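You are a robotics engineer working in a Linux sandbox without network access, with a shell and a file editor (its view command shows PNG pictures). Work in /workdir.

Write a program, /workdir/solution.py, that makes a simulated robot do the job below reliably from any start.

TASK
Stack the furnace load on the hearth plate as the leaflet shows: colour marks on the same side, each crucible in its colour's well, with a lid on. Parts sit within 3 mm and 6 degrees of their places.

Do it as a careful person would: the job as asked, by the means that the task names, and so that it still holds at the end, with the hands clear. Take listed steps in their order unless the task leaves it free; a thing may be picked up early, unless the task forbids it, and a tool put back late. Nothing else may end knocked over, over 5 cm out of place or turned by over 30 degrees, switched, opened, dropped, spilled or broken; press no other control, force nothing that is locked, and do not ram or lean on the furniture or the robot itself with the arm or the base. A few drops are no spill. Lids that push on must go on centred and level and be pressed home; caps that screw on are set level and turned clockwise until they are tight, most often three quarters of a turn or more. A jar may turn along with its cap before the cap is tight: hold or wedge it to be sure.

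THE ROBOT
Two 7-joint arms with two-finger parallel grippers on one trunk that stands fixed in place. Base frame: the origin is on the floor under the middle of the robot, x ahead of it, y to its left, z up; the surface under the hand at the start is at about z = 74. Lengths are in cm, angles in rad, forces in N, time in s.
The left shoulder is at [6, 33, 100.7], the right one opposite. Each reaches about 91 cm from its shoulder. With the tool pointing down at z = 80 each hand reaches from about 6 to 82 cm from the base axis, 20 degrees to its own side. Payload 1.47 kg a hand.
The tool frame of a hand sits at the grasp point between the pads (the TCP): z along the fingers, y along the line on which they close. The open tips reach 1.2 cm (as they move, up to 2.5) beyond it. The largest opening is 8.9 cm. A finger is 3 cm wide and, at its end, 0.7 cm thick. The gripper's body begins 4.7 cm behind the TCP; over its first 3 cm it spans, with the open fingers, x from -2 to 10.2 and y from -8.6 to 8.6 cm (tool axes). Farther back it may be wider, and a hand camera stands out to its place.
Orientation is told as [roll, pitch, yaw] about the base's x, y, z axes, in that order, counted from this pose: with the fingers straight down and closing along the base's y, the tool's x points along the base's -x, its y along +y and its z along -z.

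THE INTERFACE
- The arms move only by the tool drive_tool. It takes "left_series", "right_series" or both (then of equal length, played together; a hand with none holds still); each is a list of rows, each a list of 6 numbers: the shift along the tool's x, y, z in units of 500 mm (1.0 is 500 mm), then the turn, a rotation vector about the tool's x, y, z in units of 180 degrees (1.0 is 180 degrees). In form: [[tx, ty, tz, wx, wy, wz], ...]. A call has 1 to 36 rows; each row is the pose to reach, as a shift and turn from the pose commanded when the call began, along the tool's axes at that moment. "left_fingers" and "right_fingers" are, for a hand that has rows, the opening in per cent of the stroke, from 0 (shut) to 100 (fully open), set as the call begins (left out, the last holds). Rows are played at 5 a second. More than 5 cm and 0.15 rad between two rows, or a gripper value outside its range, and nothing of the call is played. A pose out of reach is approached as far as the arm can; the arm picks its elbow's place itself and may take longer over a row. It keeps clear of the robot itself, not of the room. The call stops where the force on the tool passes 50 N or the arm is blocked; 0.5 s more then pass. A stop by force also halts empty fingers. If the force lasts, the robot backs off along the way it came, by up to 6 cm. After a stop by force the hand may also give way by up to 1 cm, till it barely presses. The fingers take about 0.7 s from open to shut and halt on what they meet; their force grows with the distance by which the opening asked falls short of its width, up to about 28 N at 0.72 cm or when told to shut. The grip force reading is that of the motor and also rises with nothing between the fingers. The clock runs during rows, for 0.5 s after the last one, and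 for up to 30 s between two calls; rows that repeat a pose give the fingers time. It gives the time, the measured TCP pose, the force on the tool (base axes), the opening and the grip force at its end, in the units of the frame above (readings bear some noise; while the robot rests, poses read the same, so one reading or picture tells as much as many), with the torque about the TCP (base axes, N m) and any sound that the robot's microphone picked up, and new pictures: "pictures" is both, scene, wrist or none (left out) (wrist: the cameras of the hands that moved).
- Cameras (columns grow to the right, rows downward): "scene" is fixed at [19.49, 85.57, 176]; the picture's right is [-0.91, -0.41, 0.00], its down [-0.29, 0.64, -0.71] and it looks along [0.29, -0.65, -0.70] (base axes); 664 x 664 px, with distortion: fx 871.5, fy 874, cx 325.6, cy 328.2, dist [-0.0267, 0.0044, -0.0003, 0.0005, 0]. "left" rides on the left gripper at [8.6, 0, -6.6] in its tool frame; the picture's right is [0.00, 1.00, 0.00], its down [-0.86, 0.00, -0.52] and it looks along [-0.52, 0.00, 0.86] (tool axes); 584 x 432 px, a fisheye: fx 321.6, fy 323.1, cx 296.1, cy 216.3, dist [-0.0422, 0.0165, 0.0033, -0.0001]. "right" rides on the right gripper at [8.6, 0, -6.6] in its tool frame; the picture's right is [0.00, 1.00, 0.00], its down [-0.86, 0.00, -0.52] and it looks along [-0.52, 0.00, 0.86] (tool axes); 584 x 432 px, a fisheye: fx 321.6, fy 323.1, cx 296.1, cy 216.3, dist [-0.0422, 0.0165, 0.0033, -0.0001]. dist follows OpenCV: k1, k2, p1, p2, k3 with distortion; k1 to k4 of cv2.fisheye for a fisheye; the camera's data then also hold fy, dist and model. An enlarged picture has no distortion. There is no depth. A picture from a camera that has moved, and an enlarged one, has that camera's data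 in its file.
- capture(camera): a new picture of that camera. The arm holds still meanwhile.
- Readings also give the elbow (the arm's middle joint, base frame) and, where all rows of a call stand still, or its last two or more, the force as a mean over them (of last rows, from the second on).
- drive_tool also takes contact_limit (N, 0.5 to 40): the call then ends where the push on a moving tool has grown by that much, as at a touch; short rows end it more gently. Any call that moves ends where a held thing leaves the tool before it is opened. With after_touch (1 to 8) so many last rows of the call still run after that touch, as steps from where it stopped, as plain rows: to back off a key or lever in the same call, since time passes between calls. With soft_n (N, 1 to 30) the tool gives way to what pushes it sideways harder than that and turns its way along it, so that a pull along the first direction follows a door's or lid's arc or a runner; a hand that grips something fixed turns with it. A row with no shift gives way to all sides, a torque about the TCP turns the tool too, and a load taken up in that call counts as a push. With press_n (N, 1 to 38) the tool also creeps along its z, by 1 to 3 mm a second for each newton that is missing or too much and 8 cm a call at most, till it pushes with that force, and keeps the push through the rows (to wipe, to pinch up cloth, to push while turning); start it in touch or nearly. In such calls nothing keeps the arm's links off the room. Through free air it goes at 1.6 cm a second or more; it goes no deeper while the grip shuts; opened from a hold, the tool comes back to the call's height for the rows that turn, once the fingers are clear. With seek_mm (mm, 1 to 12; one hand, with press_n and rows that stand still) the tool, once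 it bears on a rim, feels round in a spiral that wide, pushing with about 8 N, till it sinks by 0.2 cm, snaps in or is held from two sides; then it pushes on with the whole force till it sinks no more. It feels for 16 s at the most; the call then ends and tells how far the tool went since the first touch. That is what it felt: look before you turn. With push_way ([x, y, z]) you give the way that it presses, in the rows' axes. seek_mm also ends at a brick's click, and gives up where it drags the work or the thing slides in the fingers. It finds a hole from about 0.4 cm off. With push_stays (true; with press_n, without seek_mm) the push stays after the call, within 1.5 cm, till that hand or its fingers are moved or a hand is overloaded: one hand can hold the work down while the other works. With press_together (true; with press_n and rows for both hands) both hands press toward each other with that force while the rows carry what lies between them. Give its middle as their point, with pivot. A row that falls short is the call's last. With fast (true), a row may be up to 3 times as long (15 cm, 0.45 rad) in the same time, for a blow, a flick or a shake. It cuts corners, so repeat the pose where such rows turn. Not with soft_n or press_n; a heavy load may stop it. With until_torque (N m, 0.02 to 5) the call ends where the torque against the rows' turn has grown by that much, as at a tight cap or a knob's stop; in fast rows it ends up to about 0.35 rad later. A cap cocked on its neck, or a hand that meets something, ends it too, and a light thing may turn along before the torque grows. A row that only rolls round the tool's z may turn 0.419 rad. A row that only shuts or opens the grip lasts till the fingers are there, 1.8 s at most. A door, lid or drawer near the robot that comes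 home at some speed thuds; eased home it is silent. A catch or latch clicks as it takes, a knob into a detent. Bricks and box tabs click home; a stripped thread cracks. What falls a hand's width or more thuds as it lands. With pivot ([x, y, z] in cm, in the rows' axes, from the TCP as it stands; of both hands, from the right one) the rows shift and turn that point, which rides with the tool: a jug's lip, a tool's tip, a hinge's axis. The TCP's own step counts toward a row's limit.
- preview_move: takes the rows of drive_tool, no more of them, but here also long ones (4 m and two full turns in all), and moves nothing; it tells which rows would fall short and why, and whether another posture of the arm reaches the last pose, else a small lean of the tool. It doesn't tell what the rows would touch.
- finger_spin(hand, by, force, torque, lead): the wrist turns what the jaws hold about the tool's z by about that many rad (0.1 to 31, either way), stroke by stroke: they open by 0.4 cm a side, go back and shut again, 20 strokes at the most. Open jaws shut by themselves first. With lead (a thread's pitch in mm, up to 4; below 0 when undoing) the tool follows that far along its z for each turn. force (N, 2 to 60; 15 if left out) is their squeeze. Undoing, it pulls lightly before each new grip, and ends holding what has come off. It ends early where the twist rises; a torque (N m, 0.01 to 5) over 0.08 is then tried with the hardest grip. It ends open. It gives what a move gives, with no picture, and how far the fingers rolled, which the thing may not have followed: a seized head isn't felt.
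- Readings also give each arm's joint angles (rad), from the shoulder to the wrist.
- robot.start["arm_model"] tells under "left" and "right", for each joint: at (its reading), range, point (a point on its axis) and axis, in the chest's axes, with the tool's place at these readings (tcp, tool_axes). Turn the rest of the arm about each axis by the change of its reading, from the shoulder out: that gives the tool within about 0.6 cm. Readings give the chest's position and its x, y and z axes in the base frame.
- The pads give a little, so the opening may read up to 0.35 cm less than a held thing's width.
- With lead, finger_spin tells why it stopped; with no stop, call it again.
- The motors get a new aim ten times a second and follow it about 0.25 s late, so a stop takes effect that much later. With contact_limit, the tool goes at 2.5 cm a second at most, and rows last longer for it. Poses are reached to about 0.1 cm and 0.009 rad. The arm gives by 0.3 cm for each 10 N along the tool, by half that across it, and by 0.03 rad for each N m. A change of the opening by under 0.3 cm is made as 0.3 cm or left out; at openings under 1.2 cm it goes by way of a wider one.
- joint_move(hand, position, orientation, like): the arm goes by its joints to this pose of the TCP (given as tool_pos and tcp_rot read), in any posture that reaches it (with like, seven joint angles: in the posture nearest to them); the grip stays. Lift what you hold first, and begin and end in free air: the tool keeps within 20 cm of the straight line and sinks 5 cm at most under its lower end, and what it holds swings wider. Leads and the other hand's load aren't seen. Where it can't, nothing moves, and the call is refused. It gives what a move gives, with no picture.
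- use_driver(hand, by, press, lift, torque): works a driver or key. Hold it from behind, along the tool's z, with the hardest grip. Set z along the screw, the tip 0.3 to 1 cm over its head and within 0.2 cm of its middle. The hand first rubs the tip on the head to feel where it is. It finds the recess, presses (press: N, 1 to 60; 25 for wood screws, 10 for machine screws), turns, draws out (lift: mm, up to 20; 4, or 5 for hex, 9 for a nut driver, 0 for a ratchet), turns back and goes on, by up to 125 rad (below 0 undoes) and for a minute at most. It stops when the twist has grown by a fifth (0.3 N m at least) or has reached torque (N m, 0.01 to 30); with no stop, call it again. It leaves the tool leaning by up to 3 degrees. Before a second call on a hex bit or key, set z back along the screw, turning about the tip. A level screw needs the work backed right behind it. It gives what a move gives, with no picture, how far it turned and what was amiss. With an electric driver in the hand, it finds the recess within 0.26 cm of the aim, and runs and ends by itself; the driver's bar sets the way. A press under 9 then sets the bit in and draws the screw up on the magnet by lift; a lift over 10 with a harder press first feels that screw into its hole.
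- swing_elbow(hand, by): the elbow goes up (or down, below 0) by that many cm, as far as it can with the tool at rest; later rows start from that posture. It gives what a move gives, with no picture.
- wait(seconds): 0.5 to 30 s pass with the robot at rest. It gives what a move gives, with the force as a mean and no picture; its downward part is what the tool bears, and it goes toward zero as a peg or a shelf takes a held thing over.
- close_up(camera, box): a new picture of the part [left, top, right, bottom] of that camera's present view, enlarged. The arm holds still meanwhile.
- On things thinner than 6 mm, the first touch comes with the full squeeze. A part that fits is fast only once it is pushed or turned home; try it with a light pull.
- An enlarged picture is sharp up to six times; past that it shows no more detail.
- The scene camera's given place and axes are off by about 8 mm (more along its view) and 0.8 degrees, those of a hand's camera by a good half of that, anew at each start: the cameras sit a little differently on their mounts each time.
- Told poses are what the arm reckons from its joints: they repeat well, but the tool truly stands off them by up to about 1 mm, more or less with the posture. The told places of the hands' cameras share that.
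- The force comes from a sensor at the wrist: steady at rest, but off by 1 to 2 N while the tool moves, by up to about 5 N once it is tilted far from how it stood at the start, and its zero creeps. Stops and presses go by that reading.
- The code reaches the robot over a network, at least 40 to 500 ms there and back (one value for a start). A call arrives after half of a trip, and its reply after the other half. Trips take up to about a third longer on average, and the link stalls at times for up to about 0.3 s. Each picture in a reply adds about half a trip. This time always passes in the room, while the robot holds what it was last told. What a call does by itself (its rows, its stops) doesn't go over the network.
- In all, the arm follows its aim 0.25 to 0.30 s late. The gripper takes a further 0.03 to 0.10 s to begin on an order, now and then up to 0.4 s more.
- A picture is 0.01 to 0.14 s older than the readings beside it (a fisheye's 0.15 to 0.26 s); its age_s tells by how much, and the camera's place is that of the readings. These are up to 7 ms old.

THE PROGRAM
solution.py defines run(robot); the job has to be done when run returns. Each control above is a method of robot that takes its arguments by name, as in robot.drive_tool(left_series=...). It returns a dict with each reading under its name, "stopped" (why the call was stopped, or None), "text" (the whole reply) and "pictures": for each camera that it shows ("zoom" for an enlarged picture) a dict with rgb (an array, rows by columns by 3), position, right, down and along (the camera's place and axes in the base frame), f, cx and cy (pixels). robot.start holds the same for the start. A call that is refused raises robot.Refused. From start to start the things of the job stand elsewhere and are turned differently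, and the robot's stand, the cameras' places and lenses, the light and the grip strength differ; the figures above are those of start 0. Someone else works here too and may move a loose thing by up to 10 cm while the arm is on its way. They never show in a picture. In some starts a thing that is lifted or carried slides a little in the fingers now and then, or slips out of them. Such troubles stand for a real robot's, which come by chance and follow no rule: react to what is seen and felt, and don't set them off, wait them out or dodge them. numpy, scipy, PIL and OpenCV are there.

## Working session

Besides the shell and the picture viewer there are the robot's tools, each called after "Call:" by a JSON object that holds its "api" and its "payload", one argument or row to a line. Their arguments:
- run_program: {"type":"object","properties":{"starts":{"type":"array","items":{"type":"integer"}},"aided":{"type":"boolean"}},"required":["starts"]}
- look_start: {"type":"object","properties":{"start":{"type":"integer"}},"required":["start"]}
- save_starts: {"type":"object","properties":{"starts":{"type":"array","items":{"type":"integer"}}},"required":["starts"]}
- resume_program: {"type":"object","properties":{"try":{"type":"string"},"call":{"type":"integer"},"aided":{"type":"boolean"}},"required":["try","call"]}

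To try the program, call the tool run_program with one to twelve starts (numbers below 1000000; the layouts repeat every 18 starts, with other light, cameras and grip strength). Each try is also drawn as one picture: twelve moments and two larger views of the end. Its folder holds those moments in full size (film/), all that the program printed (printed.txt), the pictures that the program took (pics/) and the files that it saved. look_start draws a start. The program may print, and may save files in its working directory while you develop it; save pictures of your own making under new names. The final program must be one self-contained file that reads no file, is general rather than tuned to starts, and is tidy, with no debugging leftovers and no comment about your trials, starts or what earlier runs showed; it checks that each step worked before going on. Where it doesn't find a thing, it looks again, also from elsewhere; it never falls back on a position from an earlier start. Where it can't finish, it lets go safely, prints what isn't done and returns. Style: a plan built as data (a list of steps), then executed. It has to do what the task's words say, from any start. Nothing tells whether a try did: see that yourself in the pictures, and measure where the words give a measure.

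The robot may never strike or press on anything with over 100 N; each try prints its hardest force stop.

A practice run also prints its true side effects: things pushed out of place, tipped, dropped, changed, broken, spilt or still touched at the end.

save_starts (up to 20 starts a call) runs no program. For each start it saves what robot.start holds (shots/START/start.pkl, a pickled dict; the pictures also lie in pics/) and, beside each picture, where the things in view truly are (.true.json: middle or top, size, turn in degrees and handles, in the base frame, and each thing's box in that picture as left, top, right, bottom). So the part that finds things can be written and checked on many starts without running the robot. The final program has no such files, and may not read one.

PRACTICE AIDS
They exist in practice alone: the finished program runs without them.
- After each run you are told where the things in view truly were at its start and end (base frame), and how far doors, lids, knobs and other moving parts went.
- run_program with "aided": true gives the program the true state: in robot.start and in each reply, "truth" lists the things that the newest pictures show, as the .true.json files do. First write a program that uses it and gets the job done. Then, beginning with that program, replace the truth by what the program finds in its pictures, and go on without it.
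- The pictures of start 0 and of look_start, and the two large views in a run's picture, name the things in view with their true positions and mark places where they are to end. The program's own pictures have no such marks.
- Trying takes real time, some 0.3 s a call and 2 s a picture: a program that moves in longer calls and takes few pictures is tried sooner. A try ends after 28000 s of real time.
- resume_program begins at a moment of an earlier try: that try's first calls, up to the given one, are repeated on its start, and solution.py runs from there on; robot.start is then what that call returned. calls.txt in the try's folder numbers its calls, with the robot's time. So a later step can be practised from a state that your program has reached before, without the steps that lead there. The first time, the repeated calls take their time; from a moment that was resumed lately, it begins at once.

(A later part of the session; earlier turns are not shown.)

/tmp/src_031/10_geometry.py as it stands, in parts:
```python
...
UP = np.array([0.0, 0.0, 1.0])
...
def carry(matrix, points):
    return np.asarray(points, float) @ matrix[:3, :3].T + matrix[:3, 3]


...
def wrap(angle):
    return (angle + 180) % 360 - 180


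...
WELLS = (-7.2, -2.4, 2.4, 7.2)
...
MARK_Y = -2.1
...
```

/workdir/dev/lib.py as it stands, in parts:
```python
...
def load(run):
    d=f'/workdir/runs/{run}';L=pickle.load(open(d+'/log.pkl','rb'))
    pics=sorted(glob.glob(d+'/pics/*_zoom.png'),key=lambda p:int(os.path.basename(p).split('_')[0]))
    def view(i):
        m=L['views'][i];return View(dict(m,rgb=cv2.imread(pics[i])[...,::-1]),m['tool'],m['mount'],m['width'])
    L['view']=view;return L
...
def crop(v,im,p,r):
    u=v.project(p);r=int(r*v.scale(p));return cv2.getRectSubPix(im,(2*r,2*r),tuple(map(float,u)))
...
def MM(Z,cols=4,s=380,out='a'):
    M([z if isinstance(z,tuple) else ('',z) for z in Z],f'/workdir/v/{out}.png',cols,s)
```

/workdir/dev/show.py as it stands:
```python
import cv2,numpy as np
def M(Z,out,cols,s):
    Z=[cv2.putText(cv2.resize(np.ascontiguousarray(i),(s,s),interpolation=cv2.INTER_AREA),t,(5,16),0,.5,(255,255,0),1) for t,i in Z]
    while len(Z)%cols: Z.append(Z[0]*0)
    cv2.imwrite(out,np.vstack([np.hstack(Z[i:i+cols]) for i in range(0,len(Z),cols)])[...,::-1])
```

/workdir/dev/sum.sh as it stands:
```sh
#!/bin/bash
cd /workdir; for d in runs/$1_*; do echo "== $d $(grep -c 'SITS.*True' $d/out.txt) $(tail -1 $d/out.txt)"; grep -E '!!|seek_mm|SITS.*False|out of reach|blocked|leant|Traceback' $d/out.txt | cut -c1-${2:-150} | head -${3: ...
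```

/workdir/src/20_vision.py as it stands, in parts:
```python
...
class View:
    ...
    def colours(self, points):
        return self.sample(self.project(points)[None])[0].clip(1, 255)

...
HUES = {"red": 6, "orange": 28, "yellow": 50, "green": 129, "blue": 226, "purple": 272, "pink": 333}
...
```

Call:
{"api": "run_program", "payload": {
  "starts": [100,122,123,124,125,126,127,128,129,130,131,132]
}}

```text
start 100: the program ran to its end; ended at 922 s after 417 calls; force stops 0; side effects: none; picture: runs/031_start100/film.png
truly, at the start (base frame, cm): hearth plate middle [59.8, -1.8, 75.5], turned 92.0 degrees; kiln shelf middle [71.5, -3.0, 75.1], turned -90.0 degrees; kiln prop middle [72.0, 31.7, 78.4], turned -109.0 degrees; kiln prop middle [70.2, -37.5, 78.4], turned -85.0 degrees; firing ring middle [65.0, 36.9, 75.0], turned -90.0 degrees; red powder crucible middle [72.5, 17.3, 76.4], turned -77.0 degrees; crucible lid middle [53.8, 28.9, 75.3], turned -134.0 degrees; green powder crucible middle [61.0, 30.4, 76.4], turned -20.0 degrees; crucible lid middle [65.0, 17.9, 75.5], turned -90.0 degrees; yellow powder crucible middle [64.4, -38.0, 76.4], turned -85.0 degrees; crucible lid middle [53.3, 22.7, 75.1], turned 100.0 degrees; blue powder crucible middle [57.1, -25.8, 76.4], turned -85.0 degrees; crucible lid middle [58.5, 16.1, 75.6], turned -126.0 degrees; black powder crucible middle [69.7, 22.9, 76.4], turned -44.0 degrees; crucible lid middle [58.2, -38.6, 75.5], turned -85.0 degrees; pink powder crucible middle [59.4, 25.5, 76.4], turned -23.0 degrees
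truly, at the end (base frame, cm): hearth plate middle [59.8, -1.8, 75.5], turned 92.0 degrees; kiln shelf middle [59.8, -1.8, 82.7], turned 92.0 degrees; kiln prop middle [59.5, 9.8, 79.2], turned -88.0 degrees; kiln prop middle [60.1, -13.4, 79.2], turned -88.0 degrees; firing ring middle [63.4, -1.6, 76.6], turned -163.0 degrees; red powder crucible middle [60.1, -9.0, 77.5], turned 78.0 degrees; crucible lid middle [59.6, 5.5, 86.7], turned 153.0 degrees; green powder crucible middle [59.9, -4.2, 77.5], turned -107.0 degrees; crucible lid middle [60.0, -4.2, 79.6], turned -148.0 degrees; yellow powder crucible middle [59.7, 0.7, 77.5], turned -23.0 degrees; crucible lid middle [59.7, 0.7, 79.6], turned 43.0 degrees; blue powder crucible middle [59.6, 5.4, 77.5], turned -172.0 degrees; crucible lid middle [59.6, 5.3, 79.6], turned 102.0 degrees; black powder crucible middle [60.1, -9.0, 84.6], turned -85.0 degrees; crucible lid middle [59.8, 0.7, 86.7], turned -16.0 degrees; pink powder crucible middle [60.0, -4.2, 84.6], turned -74.0 degrees
red crucible: the part is not between the fingers

start 122: the program ran to its end; ended at 1013 s after 415 calls; force stops 0; side effects: none; picture: runs/031_start122/film.png
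truly, at the start (base frame, cm): hearth plate middle [57.8, 5.9, 75.5], turned -98.0 degrees; kiln shelf middle [71.5, 7.0, 75.1], turned -90.0 degrees; kiln prop middle [69.5, 39.0, 78.4], turned 157.0 degrees; kiln prop middle [69.9, -27.8, 78.4], turned -94.0 degrees; firing ring middle [65.0, 46.9, 75.0], turned -90.0 degrees; red powder crucible middle [65.0, 34.3, 76.4], turned -90.0 degrees; crucible lid middle [58.8, 34.3, 75.5], turned -90.0 degrees; green powder crucible middle [58.8, 40.7, 76.4], turned -90.0 degrees; crucible lid middle [70.3, 32.7, 75.5], turned -53.0 degrees; yellow powder crucible middle [64.1, -27.5, 76.4], turned -94.0 degrees; crucible lid middle [53.8, 26.3, 75.3], turned 146.0 degrees; blue powder crucible middle [58.7, -14.3, 76.4], turned -94.0 degrees; crucible lid middle [71.2, 27.9, 75.5], turned -90.0 degrees; black powder crucible middle [64.2, 28.7, 76.4], turned -70.0 degrees; crucible lid middle [57.9, -27.1, 75.5], turned -94.0 degrees; pink powder crucible middle [65.0, 40.7, 76.4], turned -90.0 degrees
truly, at the end (base frame, cm): hearth plate middle [57.8, 5.9, 75.5], turned -98.0 degrees; kiln shelf middle [57.9, 5.9, 82.7], turned -98.0 degrees; kiln prop middle [59.5, 17.4, 79.2], turned 82.0 degrees; kiln prop middle [56.2, -5.6, 79.2], turned -98.0 degrees; firing ring middle [54.3, 6.4, 76.6], turned -143.0 degrees; red powder crucible middle [58.9, 12.9, 77.5], turned 158.0 degrees; crucible lid middle [58.9, 12.9, 79.6], turned -97.0 degrees; green powder crucible middle [58.2, 8.2, 77.5], turned -53.0 degrees; crucible lid middle [58.2, 8.2, 86.7], turned -136.0 degrees; yellow powder crucible middle [57.6, 3.5, 77.5], turned -40.0 degrees; crucible lid middle [57.0, -1.3, 86.7], turned 78.0 degrees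; blue powder crucible middle [56.8, -1.2, 77.5], turned -57.0 degrees; crucible lid middle [58.9, 12.9, 86.7], turned -128.0 degrees; black powder crucible middle [58.9, 12.9, 84.6], turned -91.0 degrees; crucible lid middle [57.7, 3.6, 86.7], turned -28.0 degrees; pink powder crucible middle [58.2, 8.2, 84.6], turned -161.0 degrees
yellow crucible: the part is not between the fingers

start 123: the program ran to its end; ended at 857 s after 405 calls; force stops 0; side effects: none; picture: runs/031_start123/film.png
truly, at the start (base frame, cm): hearth plate middle [56.2, -7.2, 75.5], turned -85.0 degrees; kiln shelf middle [71.5, -8.0, 75.1], turned -90.0 degrees; kiln prop middle [70.9, 25.5, 78.4], turned -90.0 degrees; kiln prop middle [70.0, -40.8, 78.4], turned -91.0 degrees; firing ring middle [65.1, 31.7, 75.0], turned -90.0 degrees; red powder crucible middle [63.5, 18.7, 76.4], turned 20.0 degrees; crucible lid middle [65.7, 26.4, 75.5], turned -10.0 degrees; green powder crucible middle [58.9, 25.6, 76.4], turned -90.0 degrees; crucible lid middle [65.0, 12.7, 75.5], turned -90.0 degrees; yellow powder crucible middle [64.2, -40.7, 76.4], turned -91.0 degrees; crucible lid middle [70.1, 21.6, 75.5], turned -166.0 degrees; blue powder crucible middle [58.2, -27.8, 76.4], turned -91.0 degrees; crucible lid middle [73.5, 10.8, 75.6], turned 134.0 degrees; black powder crucible middle [53.3, 25.2, 76.0], turned 28.0 degrees; crucible lid middle [58.0, -40.6, 75.5], turned -91.0 degrees; pink powder crucible middle [58.1, 13.0, 76.4], turned 54.0 degrees
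truly, at the end (base frame, cm): hearth plate middle [56.2, -7.2, 75.5], turned -85.0 degrees; kiln shelf middle [56.2, -7.2, 82.7], turned -85.0 degrees; kiln prop middle [55.2, 4.4, 79.2], turned -85.0 degrees; kiln prop middle [57.1, -18.8, 79.2], turned -85.0 degrees; firing ring middle [52.6, -7.4, 76.6], turned -100.0 degrees; red powder crucible middle [55.6, -0.1, 77.5], turned -37.0 degrees; crucible lid middle [56.1, -4.8, 86.7], turned -65.0 degrees; green powder crucible middle [56.0, -4.9, 77.5], turned 168.0 degrees; crucible lid middle [55.7, -0.1, 79.6], turned -131.0 degrees; yellow powder crucible middle [56.3, -9.6, 77.5], turned -14.0 degrees; crucible lid middle [55.7, -0.1, 86.7], turned 154.0 degrees; blue powder crucible middle [56.7, -14.3, 77.5], turned -14.0 degrees; crucible lid middle [56.8, -14.3, 86.7], turned 140.0 degrees; black powder crucible middle [55.6, -0.1, 84.6], turned 1.0 degrees; crucible lid middle [56.4, -9.5, 86.7], turned -11.0 degrees; pink powder crucible middle [56.0, -4.8, 84.6], turned 43.0 degrees

start 124: the program ran to its end; ended at 830 s after 403 calls; force stops 0; side effects: none; picture: runs/031_start124/film.png
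truly, at the start (base frame, cm): hearth plate middle [56.7, -4.6, 75.5], turned -89.0 degrees; kiln shelf middle [69.3, -3.6, 75.1], turned -94.0 degrees; kiln prop middle [73.5, 30.4, 78.4], turned 0.0 degrees; kiln prop middle [70.9, -37.4, 78.4], turned -87.0 degrees; firing ring middle [65.0, 36.9, 75.0], turned -90.0 degrees; red powder crucible middle [73.3, 24.1, 76.4], turned 128.0 degrees; crucible lid middle [58.8, 24.3, 75.5], turned -90.0 degrees; green powder crucible middle [58.8, 30.7, 76.4], turned -90.0 degrees; crucible lid middle [65.2, 16.2, 75.6], turned 71.0 degrees; yellow powder crucible middle [65.1, -37.7, 76.4], turned -87.0 degrees; crucible lid middle [53.8, 16.2, 75.3], turned -67.0 degrees; blue powder crucible middle [58.2, -25.3, 76.4], turned -87.0 degrees; crucible lid middle [73.5, 18.5, 75.6], turned 129.0 degrees; black powder crucible middle [53.2, 28.2, 76.0], turned -179.0 degrees; crucible lid middle [58.9, -38.1, 75.5], turned -87.0 degrees; pink powder crucible middle [63.5, 29.0, 76.4], turned 1.0 degrees
truly, at the end (base frame, cm): hearth plate middle [56.7, -4.6, 75.5], turned -89.0 degrees; kiln shelf middle [56.7, -4.7, 82.7], turned -89.0 degrees; kiln prop middle [56.6, 7.0, 79.2], turned -89.0 degrees; kiln prop middle [56.9, -16.2, 79.2], turned -89.0 degrees; firing ring middle [53.2, -4.6, 76.6], turned 175.0 degrees; red powder crucible middle [56.7, 2.5, 77.5], turned 57.0 degrees; crucible lid middle [56.7, 2.4, 86.7], turned -105.0 degrees; green powder crucible middle [56.7, -2.2, 77.5], turned 154.0 degrees; crucible lid middle [56.7, -2.3, 79.6], turned 28.0 degrees; yellow powder crucible middle [56.9, -7.0, 77.5], turned -145.0 degrees; crucible lid middle [56.7, 2.6, 79.6], turned -35.0 degrees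; blue powder crucible middle [56.9, -11.8, 77.5], turned -7.0 degrees; crucible lid middle [56.6, -2.4, 86.7], turned 24.0 degrees; black powder crucible middle [56.6, 2.5, 84.6], turned 153.0 degrees; crucible lid middle [56.9, -11.9, 86.7], turned -26.0 degrees; pink powder crucible middle [56.6, -2.3, 84.6], turned -74.0 degrees

start 125: the program ran to its end; ended at 920 s after 406 calls; force stops 0; side effects: none; picture: runs/031_start125/film.png
truly, at the start (base frame, cm): hearth plate middle [62.8, 2.1, 75.5], turned -83.0 degrees; kiln shelf middle [76.5, 2.0, 75.1], turned -90.0 degrees; kiln prop middle [75.8, 35.7, 78.4], turned -90.0 degrees; kiln prop middle [74.1, -32.2, 78.4], turned -97.0 degrees; firing ring middle [70.0, 41.9, 75.0], turned -90.0 degrees; red powder crucible middle [58.6, 23.9, 76.0], turned 101.0 degrees; crucible lid middle [64.7, 28.1, 75.5], turned -112.0 degrees; green powder crucible middle [64.7, 33.7, 76.4], turned -37.0 degrees; crucible lid middle [58.8, 33.8, 75.3], turned 12.0 degrees; yellow powder crucible middle [68.3, -31.5, 76.4], turned -97.0 degrees; crucible lid middle [74.4, 29.5, 75.5], turned -77.0 degrees; blue powder crucible middle [63.7, -18.1, 76.4], turned -97.0 degrees; crucible lid middle [72.2, 21.5, 75.5], turned 96.0 degrees; black powder crucible middle [66.0, 22.6, 76.4], turned -23.0 degrees; crucible lid middle [62.2, -30.8, 75.5], turned -97.0 degrees; pink powder crucible middle [70.0, 35.7, 76.4], turned -90.0 degrees
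truly, at the end (base frame, cm): hearth plate middle [62.8, 2.1, 75.5], turned -83.0 degrees; kiln shelf middle [62.8, 2.0, 82.7], turned -83.0 degrees; kiln prop middle [61.5, 13.6, 79.2], turned -83.0 degrees; kiln prop middle [64.2, -9.5, 79.2], turned -83.0 degrees; firing ring middle [59.3, 1.7, 76.6], turned -113.0 degrees; red powder crucible middle [62.0, 9.2, 77.5], turned 48.0 degrees; crucible lid middle [62.5, 4.4, 79.6], turned -179.0 degrees; green powder crucible middle [62.5, 4.4, 77.5], turned -150.0 degrees; crucible lid middle [62.6, 4.4, 86.7], turned -55.0 degrees; yellow powder crucible middle [63.2, -0.3, 77.5], turned -151.0 degrees; crucible lid middle [62.0, 9.1, 86.7], turned -85.0 degrees; blue powder crucible middle [63.8, -5.0, 77.5], turned -45.0 degrees; crucible lid middle [62.1, 9.1, 79.6], turned 118.0 degrees; black powder crucible middle [62.0, 9.1, 84.6], turned 0.0 degrees; crucible lid middle [63.8, -5.0, 79.6], turned -30.0 degrees; pink powder crucible middle [62.5, 4.3, 84.6], turned -148.0 degrees
lid of the purple crucible: the part is not between the fingers

start 126: the program ran to its end; ended at 851 s after 416 calls; force stops 0; side effects: none; picture: runs/031_start126/film.png
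truly, at the start (base frame, cm): hearth plate middle [55.9, -3.4, 75.5], turned -93.0 degrees; kiln shelf middle [71.3, -2.2, 75.1], turned -91.0 degrees; kiln prop middle [70.8, 30.7, 78.4], turned -90.0 degrees; kiln prop middle [69.9, -37.8, 78.4], turned -93.0 degrees; firing ring middle [65.0, 36.9, 75.0], turned -90.0 degrees; red powder crucible middle [70.4, 17.6, 76.4], turned -87.0 degrees; crucible lid middle [53.2, 27.9, 75.1], turned 105.0 degrees; green powder crucible middle [58.8, 30.7, 76.4], turned -90.0 degrees; crucible lid middle [65.0, 17.9, 75.5], turned -90.0 degrees; yellow powder crucible middle [64.1, -37.6, 76.4], turned -93.0 degrees; crucible lid middle [53.8, 14.2, 75.3], turned -89.0 degrees; blue powder crucible middle [58.5, -24.5, 76.4], turned -93.0 degrees; crucible lid middle [72.1, 24.3, 75.5], turned 126.0 degrees; black powder crucible middle [65.8, 25.3, 76.4], turned 25.0 degrees; crucible lid middle [57.9, -37.3, 75.5], turned -93.0 degrees; pink powder crucible middle [59.3, 18.3, 76.4], turned 156.0 degrees
truly, at the end (base frame, cm): hearth plate middle [55.9, -3.4, 75.5], turned -93.0 degrees; kiln shelf middle [56.0, -3.3, 82.7], turned -93.0 degrees; kiln prop middle [56.6, 8.2, 79.2], turned -93.0 degrees; kiln prop middle [55.3, -14.9, 79.2], turned -93.0 degrees; firing ring middle [52.4, -3.1, 76.6], turned -121.0 degrees; red powder crucible middle [56.4, 3.8, 77.5], turned -151.0 degrees; crucible lid middle [56.4, 3.8, 86.7], turned 72.0 degrees; green powder crucible middle [56.2, -0.9, 77.5], turned 146.0 degrees; crucible lid middle [56.3, 3.7, 79.6], turned -138.0 degrees; yellow powder crucible middle [55.8, -5.7, 77.5], turned -36.0 degrees; crucible lid middle [55.7, -10.4, 86.7], turned -138.0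 degrees; blue powder crucible middle [55.5, -10.6, 77.5], turned -37.0 degrees; crucible lid middle [55.9, -5.6, 86.7], turned 47.0 degrees; black powder crucible middle [56.4, 3.9, 84.6], turned 7.0 degrees; crucible lid middle [55.6, -10.5, 79.6], turned -36.0 degrees; pink powder crucible middle [56.1, -1.0, 84.6], turned 112.0 degrees
lid of the yellow crucible: the part is not between the fingers

start 127: the program ran to its end; ended at 808 s after 404 calls; force stops 0; side effects: none; picture: runs/031_start127/film.png
truly, at the start (base frame, cm): hearth plate middle [56.5, -7.3, 75.5], turned -95.0 degrees; kiln shelf middle [69.3, -6.9, 75.1], turned -89.0 degrees; kiln prop middle [70.8, 25.7, 78.4], turned -90.0 degrees; kiln prop middle [69.7, -42.0, 78.4], turned -93.0 degrees; firing ring middle [65.0, 31.9, 75.0], turned -90.0 degrees; red powder crucible middle [65.4, 12.0, 76.4], turned -148.0 degrees; crucible lid middle [53.3, 15.9, 75.1], turned 174.0 degrees; green powder crucible middle [65.3, 21.1, 76.4], turned 180.0 degrees; crucible lid middle [53.2, 26.7, 75.1], turned -61.0 degrees; yellow powder crucible middle [63.9, -41.7, 76.4], turned -93.0 degrees; crucible lid middle [71.2, 19.3, 75.5], turned -90.0 degrees; blue powder crucible middle [58.4, -28.6, 76.4], turned -93.0 degrees; crucible lid middle [60.2, 17.8, 75.5], turned -9.0 degrees; black powder crucible middle [58.7, 24.0, 76.4], turned 110.0 degrees; crucible lid middle [57.7, -41.4, 75.5], turned -93.0 degrees; pink powder crucible middle [65.0, 25.7, 76.4], turned -90.0 degrees
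truly, at the end (base frame, cm): hearth plate middle [56.5, -7.3, 75.5], turned -95.0 degrees; kiln shelf middle [56.5, -7.3, 82.7], turned -95.0 degrees; kiln prop middle [57.5, 4.2, 79.2], turned -95.0 degrees; kiln prop middle [55.5, -18.9, 79.2], turned -95.0 degrees; firing ring middle [52.9, -6.9, 76.6], turned -125.0 degrees; red powder crucible middle [57.1, -0.2, 77.5], turned 146.0 degrees; crucible lid middle [57.1, -0.2, 79.6], turned -169.0 degrees; green powder crucible middle [56.8, -4.9, 77.5], turned -171.0 degrees; crucible lid middle [56.7, -4.9, 86.7], turned -110.0 degrees; yellow powder crucible middle [56.3, -9.6, 77.5], turned -21.0 degrees; crucible lid middle [57.0, -0.2, 86.7], turned -111.0 degrees; blue powder crucible middle [55.9, -14.4, 77.5], turned -25.0 degrees; crucible lid middle [56.7, -5.0, 79.6], turned -74.0 degrees; black powder crucible middle [57.0, -0.2, 84.6], turned 77.0 degrees; crucible lid middle [56.0, -14.4, 86.7], turned -22.0 degrees; pink powder crucible middle [56.7, -4.9, 84.6], turned -155.0 degrees

start 128: the program ran to its end; ended at 794 s after 405 calls; force stops 0; side effects: none; picture: runs/031_start128/film.png
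truly, at the start (base frame, cm): hearth plate middle [59.3, 3.8, 75.5], turned -88.0 degrees; kiln shelf middle [71.5, 2.0, 75.1], turned -90.0 degrees; kiln prop middle [63.4, 35.0, 78.4], turned -126.0 degrees; kiln prop middle [70.8, -31.3, 78.4], turned -85.0 degrees; firing ring middle [65.0, 41.9, 75.0], turned -90.0 degrees; red powder crucible middle [69.6, 35.1, 76.4], turned -4.0 degrees; crucible lid middle [53.8, 34.9, 75.3], turned -108.0 degrees; green powder crucible middle [53.4, 26.4, 76.0], turned 123.0 degrees; crucible lid middle [65.0, 22.9, 75.5], turned -90.0 degrees; yellow powder crucible middle [65.1, -31.8, 76.4], turned -85.0 degrees; crucible lid middle [68.1, 27.4, 75.5], turned -88.0 degrees; blue powder crucible middle [57.8, -19.6, 76.4], turned -85.0 degrees; crucible lid middle [71.2, 22.9, 75.5], turned -90.0 degrees; black powder crucible middle [58.8, 22.9, 76.4], turned -90.0 degrees; crucible lid middle [58.9, -32.4, 75.5], turned -85.0 degrees; pink powder crucible middle [59.3, 29.3, 76.4], turned 149.0 degrees
truly, at the end (base frame, cm): hearth plate middle [59.3, 3.8, 75.5], turned -88.0 degrees; kiln shelf middle [59.2, 3.8, 82.7], turned -88.0 degrees; kiln prop middle [59.0, 15.4, 79.2], turned -88.0 degrees; kiln prop middle [59.6, -7.8, 79.2], turned -88.0 degrees; firing ring middle [55.8, 3.6, 76.6], turned -133.0 degrees; red powder crucible middle [59.2, 10.9, 77.5], turned -75.0 degrees; crucible lid middle [59.5, -3.4, 86.7], turned -165.0 degrees; green powder crucible middle [59.3, 6.1, 77.5], turned -174.0 degrees; crucible lid middle [59.2, 10.8, 79.6], turned -89.0 degrees; yellow powder crucible middle [59.4, 1.4, 77.5], turned 35.0 degrees; crucible lid middle [59.1, 10.9, 86.7], turned -102.0 degrees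; blue powder crucible middle [59.6, -3.4, 77.5], turned -23.0 degrees; crucible lid middle [59.4, 6.1, 79.6], turned -118.0 degrees; black powder crucible middle [59.1, 11.0, 84.6], turned -61.0 degrees; crucible lid middle [59.3, 1.5, 86.7], turned -23.0 degrees; pink powder crucible middle [59.2, 6.1, 84.6], turned 88.0 degrees

start 129: the program ran to its end; ended at 809 s after 401 calls; force stops 0; side effects: none; picture: runs/031_start129/film.png
truly, at the start (base frame, cm): hearth plate middle [56.5, -2.0, 75.5], turned 71.0 degrees; kiln shelf middle [71.5, -3.0, 75.1], turned -90.0 degrees; kiln prop middle [70.8, 30.7, 78.4], turned -90.0 degrees; kiln prop middle [68.7, -35.8, 78.4], turned -90.0 degrees; firing ring middle [65.0, 36.9, 75.0], turned -90.0 degrees; red powder crucible middle [57.9, 17.9, 76.4], turned -161.0 degrees; crucible lid middle [58.8, 24.3, 75.5], turned -90.0 degrees; green powder crucible middle [58.8, 30.7, 76.4], turned -90.0 degrees; crucible lid middle [53.2, 23.7, 75.1], turned 23.0 degrees; yellow powder crucible middle [62.9, -35.8, 76.4], turned -90.0 degrees; crucible lid middle [71.2, 24.3, 75.5], turned -90.0 degrees; blue powder crucible middle [56.7, -23.1, 76.4], turned -90.0 degrees; crucible lid middle [71.2, 17.9, 75.5], turned -90.0 degrees; black powder crucible middle [64.7, 16.3, 76.4], turned -114.0 degrees; crucible lid middle [56.7, -35.9, 75.5], turned -90.0 degrees; pink powder crucible middle [65.0, 30.7, 76.4], turned -90.0 degrees
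truly, at the end (base frame, cm): hearth plate middle [56.5, -2.0, 75.5], turned 71.0 degrees; kiln shelf middle [56.5, -2.0, 82.7], turned 72.0 degrees; kiln prop middle [60.2, 8.9, 79.2], turned -109.0 degrees; kiln prop middle [52.8, -13.0, 79.2], turned -109.0 degrees; firing ring middle [59.9, -3.1, 76.6], turned -105.0 degrees; red powder crucible middle [54.2, -8.9, 77.5], turned -87.0 degrees; crucible lid middle [58.9, 4.8, 79.6], turned -153.0 degrees; green powder crucible middle [55.8, -4.3, 77.5], turned -54.0 degrees; crucible lid middle [55.8, -4.4, 86.7], turned 6.0 degrees; yellow powder crucible middle [57.3, 0.3, 77.5], turned 21.0 degrees; crucible lid middle [57.2, 0.2, 86.7], turned -153.0 degrees; blue powder crucible middle [58.9, 4.8, 77.5], turned -49.0 degrees; crucible lid middle [57.4, 0.3, 79.6], turned -139.0 degrees; black powder crucible middle [54.2, -8.9, 84.6], turned 166.0 degrees; crucible lid middle [58.8, 4.9, 86.7], turned -33.0 degrees; pink powder crucible middle [55.8, -4.3, 84.6], turned -167.0 degrees
yellow crucible: the part is not between the fingers

start 130: the program ran to its end; ended at 808 s after 400 calls; force stops 0; side effects: none; picture: runs/031_start130/film.png
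truly, at the start (base frame, cm): hearth plate middle [59.3, -4.4, 75.5], turned -89.0 degrees; kiln shelf middle [71.5, -3.0, 75.1], turned -90.0 degrees; kiln prop middle [71.6, 30.7, 78.4], turned -94.0 degrees; kiln prop middle [71.4, -36.9, 78.4], turned -89.0 degrees; firing ring middle [65.0, 36.9, 75.0], turned -90.0 degrees; red powder crucible middle [69.9, 16.6, 76.4], turned 116.0 degrees; crucible lid middle [53.8, 22.2, 75.3], turned -146.0 degrees; green powder crucible middle [58.8, 30.7, 76.4], turned -90.0 degrees; crucible lid middle [65.0, 17.9, 75.5], turned -90.0 degrees; yellow powder crucible middle [65.6, -37.0, 76.4], turned -89.0 degrees; crucible lid middle [71.2, 24.3, 75.5], turned -90.0 degrees; blue powder crucible middle [59.3, -24.2, 76.4], turned -89.0 degrees; crucible lid middle [59.9, 23.0, 75.5], turned -69.0 degrees; black powder crucible middle [65.1, 22.3, 76.4], turned -8.0 degrees; crucible lid middle [59.4, -37.0, 75.5], turned -89.0 degrees; pink powder crucible middle [53.6, 28.5, 76.0], turned -73.0 degrees
truly, at the end (base frame, cm): hearth plate middle [59.3, -4.4, 75.5], turned -89.0 degrees; kiln shelf middle [59.3, -4.3, 82.7], turned -88.0 degrees; kiln prop middle [59.0, 7.2, 79.2], turned -88.0 degrees; kiln prop middle [59.6, -16.0, 79.2], turned -89.0 degrees; firing ring middle [55.7, -4.5, 76.6], turned -179.0 degrees; red powder crucible middle [59.2, 2.7, 77.5], turned 58.0 degrees; crucible lid middle [59.6, -11.5, 86.7], turned -129.0 degrees; green powder crucible middle [59.2, -2.0, 77.5], turned 147.0 degrees; crucible lid middle [59.1, 2.7, 86.7], turned -89.0 degrees; yellow powder crucible middle [59.4, -6.8, 77.5], turned -145.0 degrees; crucible lid middle [59.1, -1.9, 86.7], turned -164.0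 degrees; blue powder crucible middle [59.5, -11.6, 77.5], turned -46.0 degrees; crucible lid middle [59.2, 2.7, 79.6], turned -54.0 degrees; black powder crucible middle [59.1, 2.8, 84.6], turned 35.0 degrees; crucible lid middle [59.5, -6.7, 86.7], turned -73.0 degrees; pink powder crucible middle [59.2, -1.9, 84.6], turned -146.0 degrees

start 131: the program ran to its end; ended at 845 s after 418 calls; force stops 0; side effects: none; picture: runs/031_start131/film.png
truly, at the start (base frame, cm): hearth plate middle [57.4, 6.5, 75.5], turned -94.0 degrees; kiln shelf middle [70.1, 7.2, 75.1], turned -90.0 degrees; kiln prop middle [70.4, 40.2, 78.4], turned -89.0 degrees; kiln prop middle [70.8, -26.9, 78.4], turned -90.0 degrees; firing ring middle [64.5, 46.3, 75.0], turned -89.0 degrees; red powder crucible middle [71.2, 33.2, 76.4], turned 132.0 degrees; crucible lid middle [57.1, 32.9, 75.5], turned -172.0 degrees; green powder crucible middle [53.6, 25.6, 76.0], turned -122.0 degrees; crucible lid middle [64.9, 27.3, 75.5], turned -89.0 degrees; yellow powder crucible middle [65.0, -26.9, 76.4], turned -90.0 degrees; crucible lid middle [62.1, 39.2, 75.5], turned 149.0 degrees; blue powder crucible middle [58.8, -14.1, 76.4], turned -90.0 degrees; crucible lid middle [71.7, 26.9, 75.5], turned 78.0 degrees; black powder crucible middle [64.1, 33.4, 76.4], turned -72.0 degrees; crucible lid middle [58.8, -26.9, 75.5], turned -90.0 degrees; pink powder crucible middle [56.6, 40.1, 76.4], turned -121.0 degrees
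truly, at the end (base frame, cm): hearth plate middle [57.4, 6.5, 75.5], turned -94.0 degrees; kiln shelf middle [57.4, 6.5, 82.7], turned -94.0 degrees; kiln prop middle [58.2, 18.1, 79.2], turned -94.0 degrees; kiln prop middle [56.7, -5.0, 79.2], turned -94.0 degrees; firing ring middle [53.9, 6.7, 76.6], turned -139.0 degrees; red powder crucible middle [57.9, 13.7, 77.5], turned 56.0 degrees; crucible lid middle [57.9, 13.7, 86.7], turned 168.0 degrees; green powder crucible middle [57.6, 8.9, 77.5], turned -50.0 degrees; crucible lid middle [58.0, 13.7, 79.6], turned -93.0 degrees; yellow powder crucible middle [57.3, 4.1, 77.5], turned 26.0 degrees; crucible lid middle [57.0, -0.7, 86.7], turned 84.0 degrees; blue powder crucible middle [56.9, -0.7, 77.5], turned -34.0 degrees; crucible lid middle [57.6, 8.8, 86.7], turned -18.0 degrees; black powder crucible middle [57.9, 13.7, 84.6], turned -87.0 degrees; crucible lid middle [57.4, 4.1, 86.7], turned -19.0 degrees; pink powder crucible middle [57.6, 8.9, 84.6], turned 161.0 degrees

start 132: the program ran to its end; ended at 798 s after 401 calls; force stops 0; side effects: none; picture: runs/031_start132/film.png
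truly, at the start (base frame, cm): hearth plate middle [57.9, 0.7, 75.5], turned -84.0 degrees; kiln shelf middle [71.5, 2.0, 75.1], turned -90.0 degrees; kiln prop middle [69.4, 35.3, 78.4], turned -149.0 degrees; kiln prop middle [69.9, -32.7, 78.4], turned -89.0 degrees; firing ring middle [65.0, 41.9, 75.0], turned -90.0 degrees; red powder crucible middle [65.0, 29.3, 76.4], turned -90.0 degrees; crucible lid middle [60.0, 30.3, 75.5], turned -73.0 degrees; green powder crucible middle [53.2, 28.3, 76.0], turned -158.0 degrees; crucible lid middle [59.4, 23.1, 75.5], turned -164.0 degrees; yellow powder crucible middle [64.1, -32.8, 76.4], turned -89.0 degrees; crucible lid middle [72.9, 26.6, 75.5], turned -163.0 degrees; blue powder crucible middle [57.6, -20.1, 76.4], turned -89.0 degrees; crucible lid middle [65.4, 23.5, 75.5], turned 75.0 degrees; black powder crucible middle [53.7, 33.8, 76.0], turned 126.0 degrees; crucible lid middle [57.9, -32.9, 75.5], turned -89.0 degrees; pink powder crucible middle [65.0, 35.7, 76.4], turned -90.0 degrees
truly, at the end (base frame, cm): hearth plate middle [57.9, 0.7, 75.5], turned -84.0 degrees; kiln shelf middle [57.9, 0.6, 82.7], turned -84.0 degrees; kiln prop middle [56.6, 12.2, 79.2], turned 96.0 degrees; kiln prop middle [59.1, -10.9, 79.2], turned -83.0 degrees; firing ring middle [54.4, 0.2, 76.6], turned -158.0 degrees; red powder crucible middle [57.2, 7.8, 77.5], turned -157.0 degrees; crucible lid middle [57.2, 7.7, 86.7], turned -96.0 degrees; green powder crucible middle [57.6, 3.0, 77.5], turned 58.0 degrees; crucible lid middle [57.2, 7.7, 79.6], turned 157.0 degrees; yellow powder crucible middle [58.2, -1.7, 77.5], turned -144.0 degrees; crucible lid middle [57.7, 3.0, 86.7], turned 142.0 degrees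; blue powder crucible middle [58.7, -6.4, 77.5], turned -25.0 degrees; crucible lid middle [57.6, 3.0, 79.6], turned 21.0 degrees; black powder crucible middle [57.2, 7.7, 84.6], turned 101.0 degrees; crucible lid middle [58.7, -6.5, 86.7], turned -24.0 degrees; pink powder crucible middle [57.7, 3.0, 84.6], turned -145.0 degrees
```

```bash
cd /workdir; dev/sum.sh 031; grep -h "SITS" runs/031_*/out.txt | awk '{print $NF, $(NF-1)}' | sort | uniq -c | sort -k3 | head -5; grep -h SITS runs/031_*/out.txt | grep -v True | head
```

```text
== runs/031_start100 31  921.6 cpu 156.178306679
 267.8 !! put the part is not between the fingers
== runs/031_start122 31 1012.9 cpu 190.569817163
 408.6 !! put the part is not between the fingers
== runs/031_start123 31  856.9 cpu 169.38419902299998
== runs/031_start124 31  829.5 cpu 163.014795951
 653.7   c313 right {'press_n': 8, 'seek_mm': 3} [56.72, -7.18, 86.89] w 2.72 F [-0.7, 0.0, 1.3] stopped in row 3 (right hand): it sank and bears agai
== runs/031_start125 31  919.7 cpu 159.652994459
 829.5 !! put the part is not between the fingers
== runs/031_start126 31  850.8 cpu 172.873900872
 468.8 !! put the part is not between the fingers
== runs/031_start127 31  808.3 cpu 156.830769441
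== runs/031_start128 31  794.2 cpu 159.26605239
== runs/031_start129 31  808.5 cpu 174.165006771
 301.8 !! put the part is not between the fingers
== runs/031_start130 31  808.4 cpu 164.126303981
== runs/031_start131 31  845.3 cpu 188.189206012
== runs/031_start132 31  797.8 cpu 154.857506837
      1 sh0.95 s0.81
      1 sh1.00 s0.81
      1 sh0.79 s0.82
      1 sh1.00 s0.82
      1 sh0.77 s0.83
```

View /workdir/runs/031_start129/film.png

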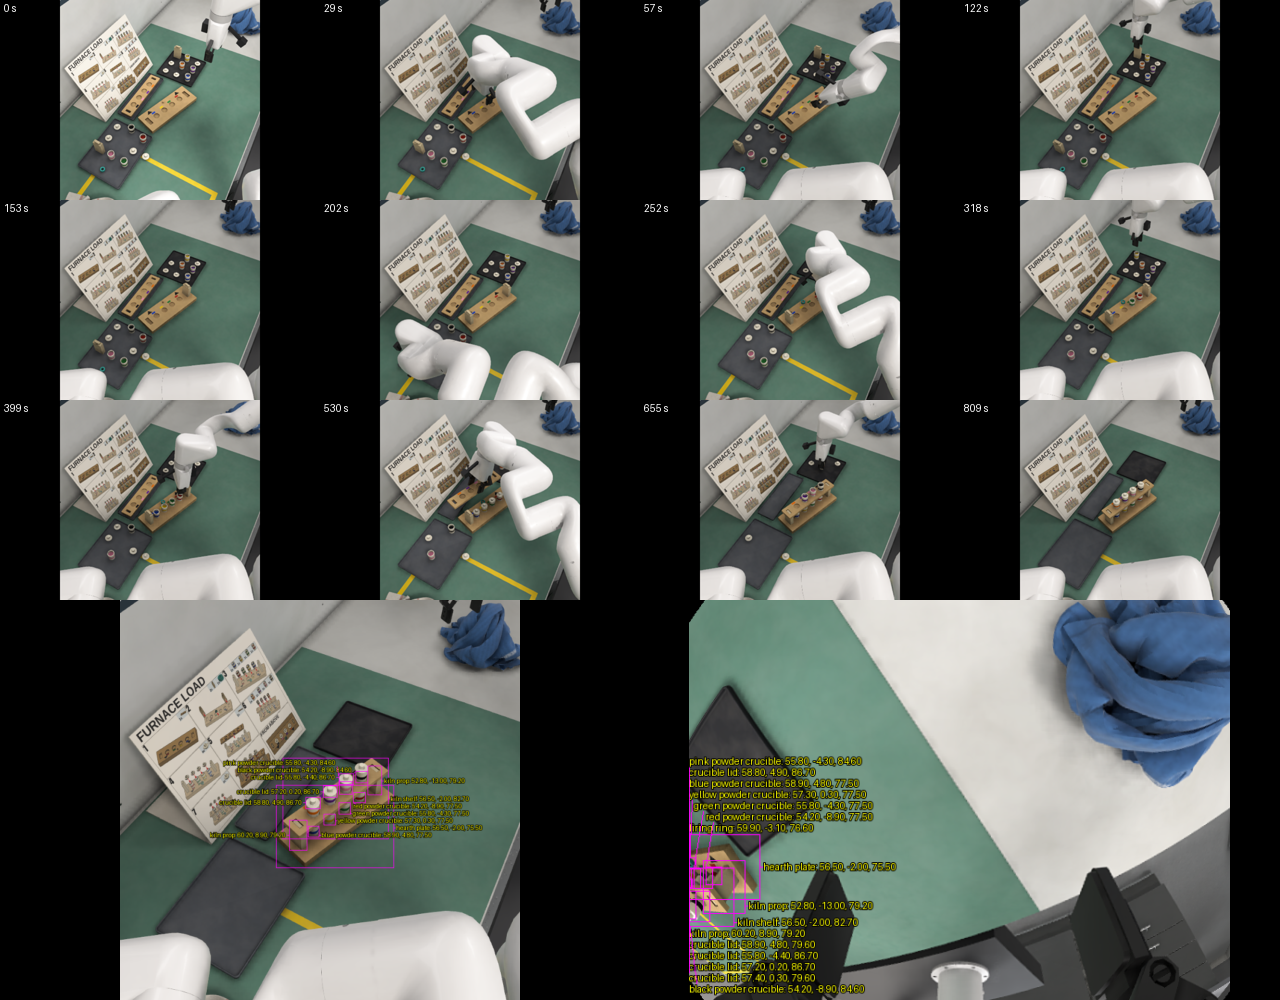

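```bash
cd /workdir; cat > dev/t74.py <<'E'
import sys; sys.path.insert(0,'dev')
from lib import *
Z=[]
for d in sorted(glob.glob('runs/031*')+glob.glob('runs/030_start11[2-9]')+glob.glob('runs/030_start12*')):
    run=os.path.basename(d);L=load(run)
    v=L['view'](len(L['views'])-1)
    f=[f for f in L['fits'] if f['view']==len(L['views'])-1 and f['kind']=='plate']
    f=max(f,key=lambda f:f['support'])
    v2=L['view'](len(L['views'])-2)
    im=v.image.clip(0,255).astype(np.uint8)
    Z.append((run[4:],crop(v,im,f['pose'][:3,3]+UP*6,15)))
MM(Z,6,310)
E
python3 dev/t74.py
```

```text
(no output)
```

View /workdir/v/a.png

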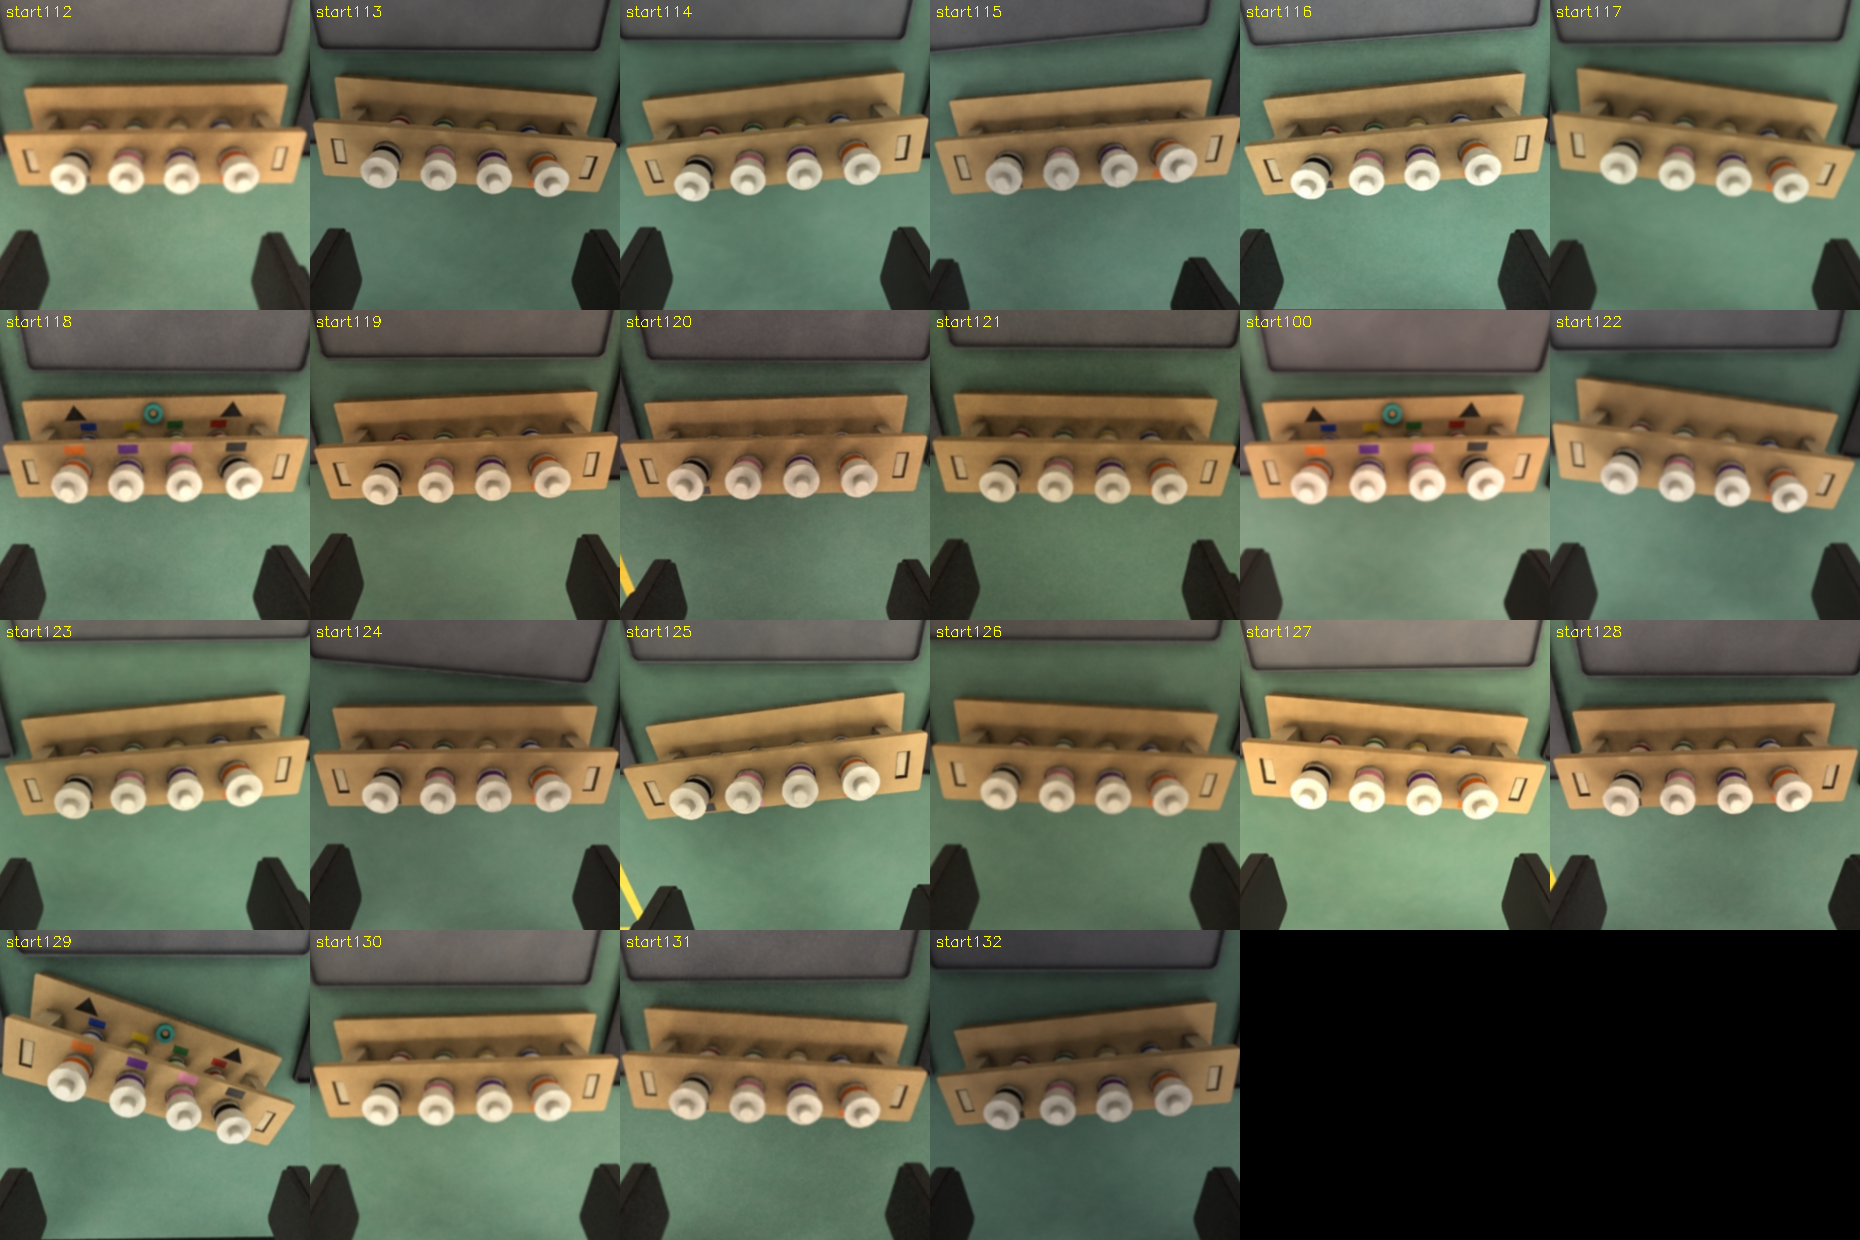

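```bash
cd /workdir; cat > dev/t75.py <<'E'
import sys; sys.path.insert(0,'dev')
from lib import *
def nm(t):
    if np.ptp(t)<.15*max(t.max(),.5): return 'black'
    hue=360*rgb_to_hsv(*t)[0]; return min(HUES,key=lambda n:abs(wrap(hue-HUES[n])))
for d in sorted(glob.glob('runs/031*')+glob.glob('runs/030_start11[2-9]')+glob.glob('runs/030_start12*')):
    run=os.path.basename(d);L=load(run);out=[]
    for kind in('plate','shelf'):
        F=[f for f in L['fits'] if f['kind']==kind and f['share']>.9 and f['support']>.85 and (kind=='plate' or 'sits' in f['who'])]
        if not F: out.append('?');continue
        f=F[0] if kind=='shelf' else max(F,key=lambda f:f['support']*f['share']);v=L['view'](f['view'])
        c=v.colours(carry(f['pose'],[(x,MARK_Y,0) for x in WELLS]))/255
        out.append([nm(t) for t in c])
    print(run,int(run[9:])%18,*out)
E
python3 dev/t75.py
```

```text
030_start112 4 ['red', 'green', 'yellow', 'blue'] ['orange', 'pink', 'purple', 'orange']
030_start113 5 ['red', 'green', 'yellow', 'blue'] ['black', 'pink', 'purple', 'orange']
030_start114 6 ['red', 'green', 'yellow', 'blue'] ['black', 'pink', 'purple', 'orange']
030_start115 7 ['red', 'green', 'yellow', 'blue'] ?
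030_start116 8 ['red', 'green', 'yellow', 'blue'] ['black', 'pink', 'purple', 'orange']
030_start117 9 ['red', 'green', 'yellow', 'blue'] ?
030_start118 10 ['red', 'green', 'yellow', 'blue'] ['black', 'pink', 'purple', 'orange']
030_start119 11 ['red', 'green', 'yellow', 'blue'] ?
030_start120 12 ['red', 'green', 'yellow', 'blue'] ?
030_start121 13 ['red', 'green', 'yellow', 'blue'] ?
031_start100 10 ['red', 'green', 'yellow', 'blue'] ['black', 'pink', 'purple', 'orange']
031_start122 14 ['red', 'green', 'yellow', 'blue'] ['black', 'pink', 'purple', 'orange']
031_start123 15 ['red', 'green', 'yellow', 'blue'] ['black', 'pink', 'purple', 'orange']
031_start124 16 ['red', 'green', 'yellow', 'blue'] ['black', 'pink', 'purple', 'orange']
031_start125 17 ['red', 'green', 'yellow', 'blue'] ?
031_start126 0 ['red', 'green', 'yellow', 'blue'] ['black', 'red', 'purple', 'orange']
031_start127 1 ['red', 'green', 'yellow', 'blue'] ['orange', 'red', 'purple', 'orange']
031_start128 2 ['red', 'green', 'yellow', 'blue'] ['black', 'pink', 'purple', 'orange']
031_start129 3 ['red', 'green', 'yellow', 'blue'] ['black', 'pink', 'purple', 'orange']
031_start130 4 ['red', 'green', 'yellow', 'blue'] ['orange', 'red', 'purple', 'orange']
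031_start131 5 ['red', 'green', 'yellow', 'blue'] ?
031_start132 6 ['red', 'green', 'yellow', 'blue'] ['black', 'pink', 'purple', 'orange']
```

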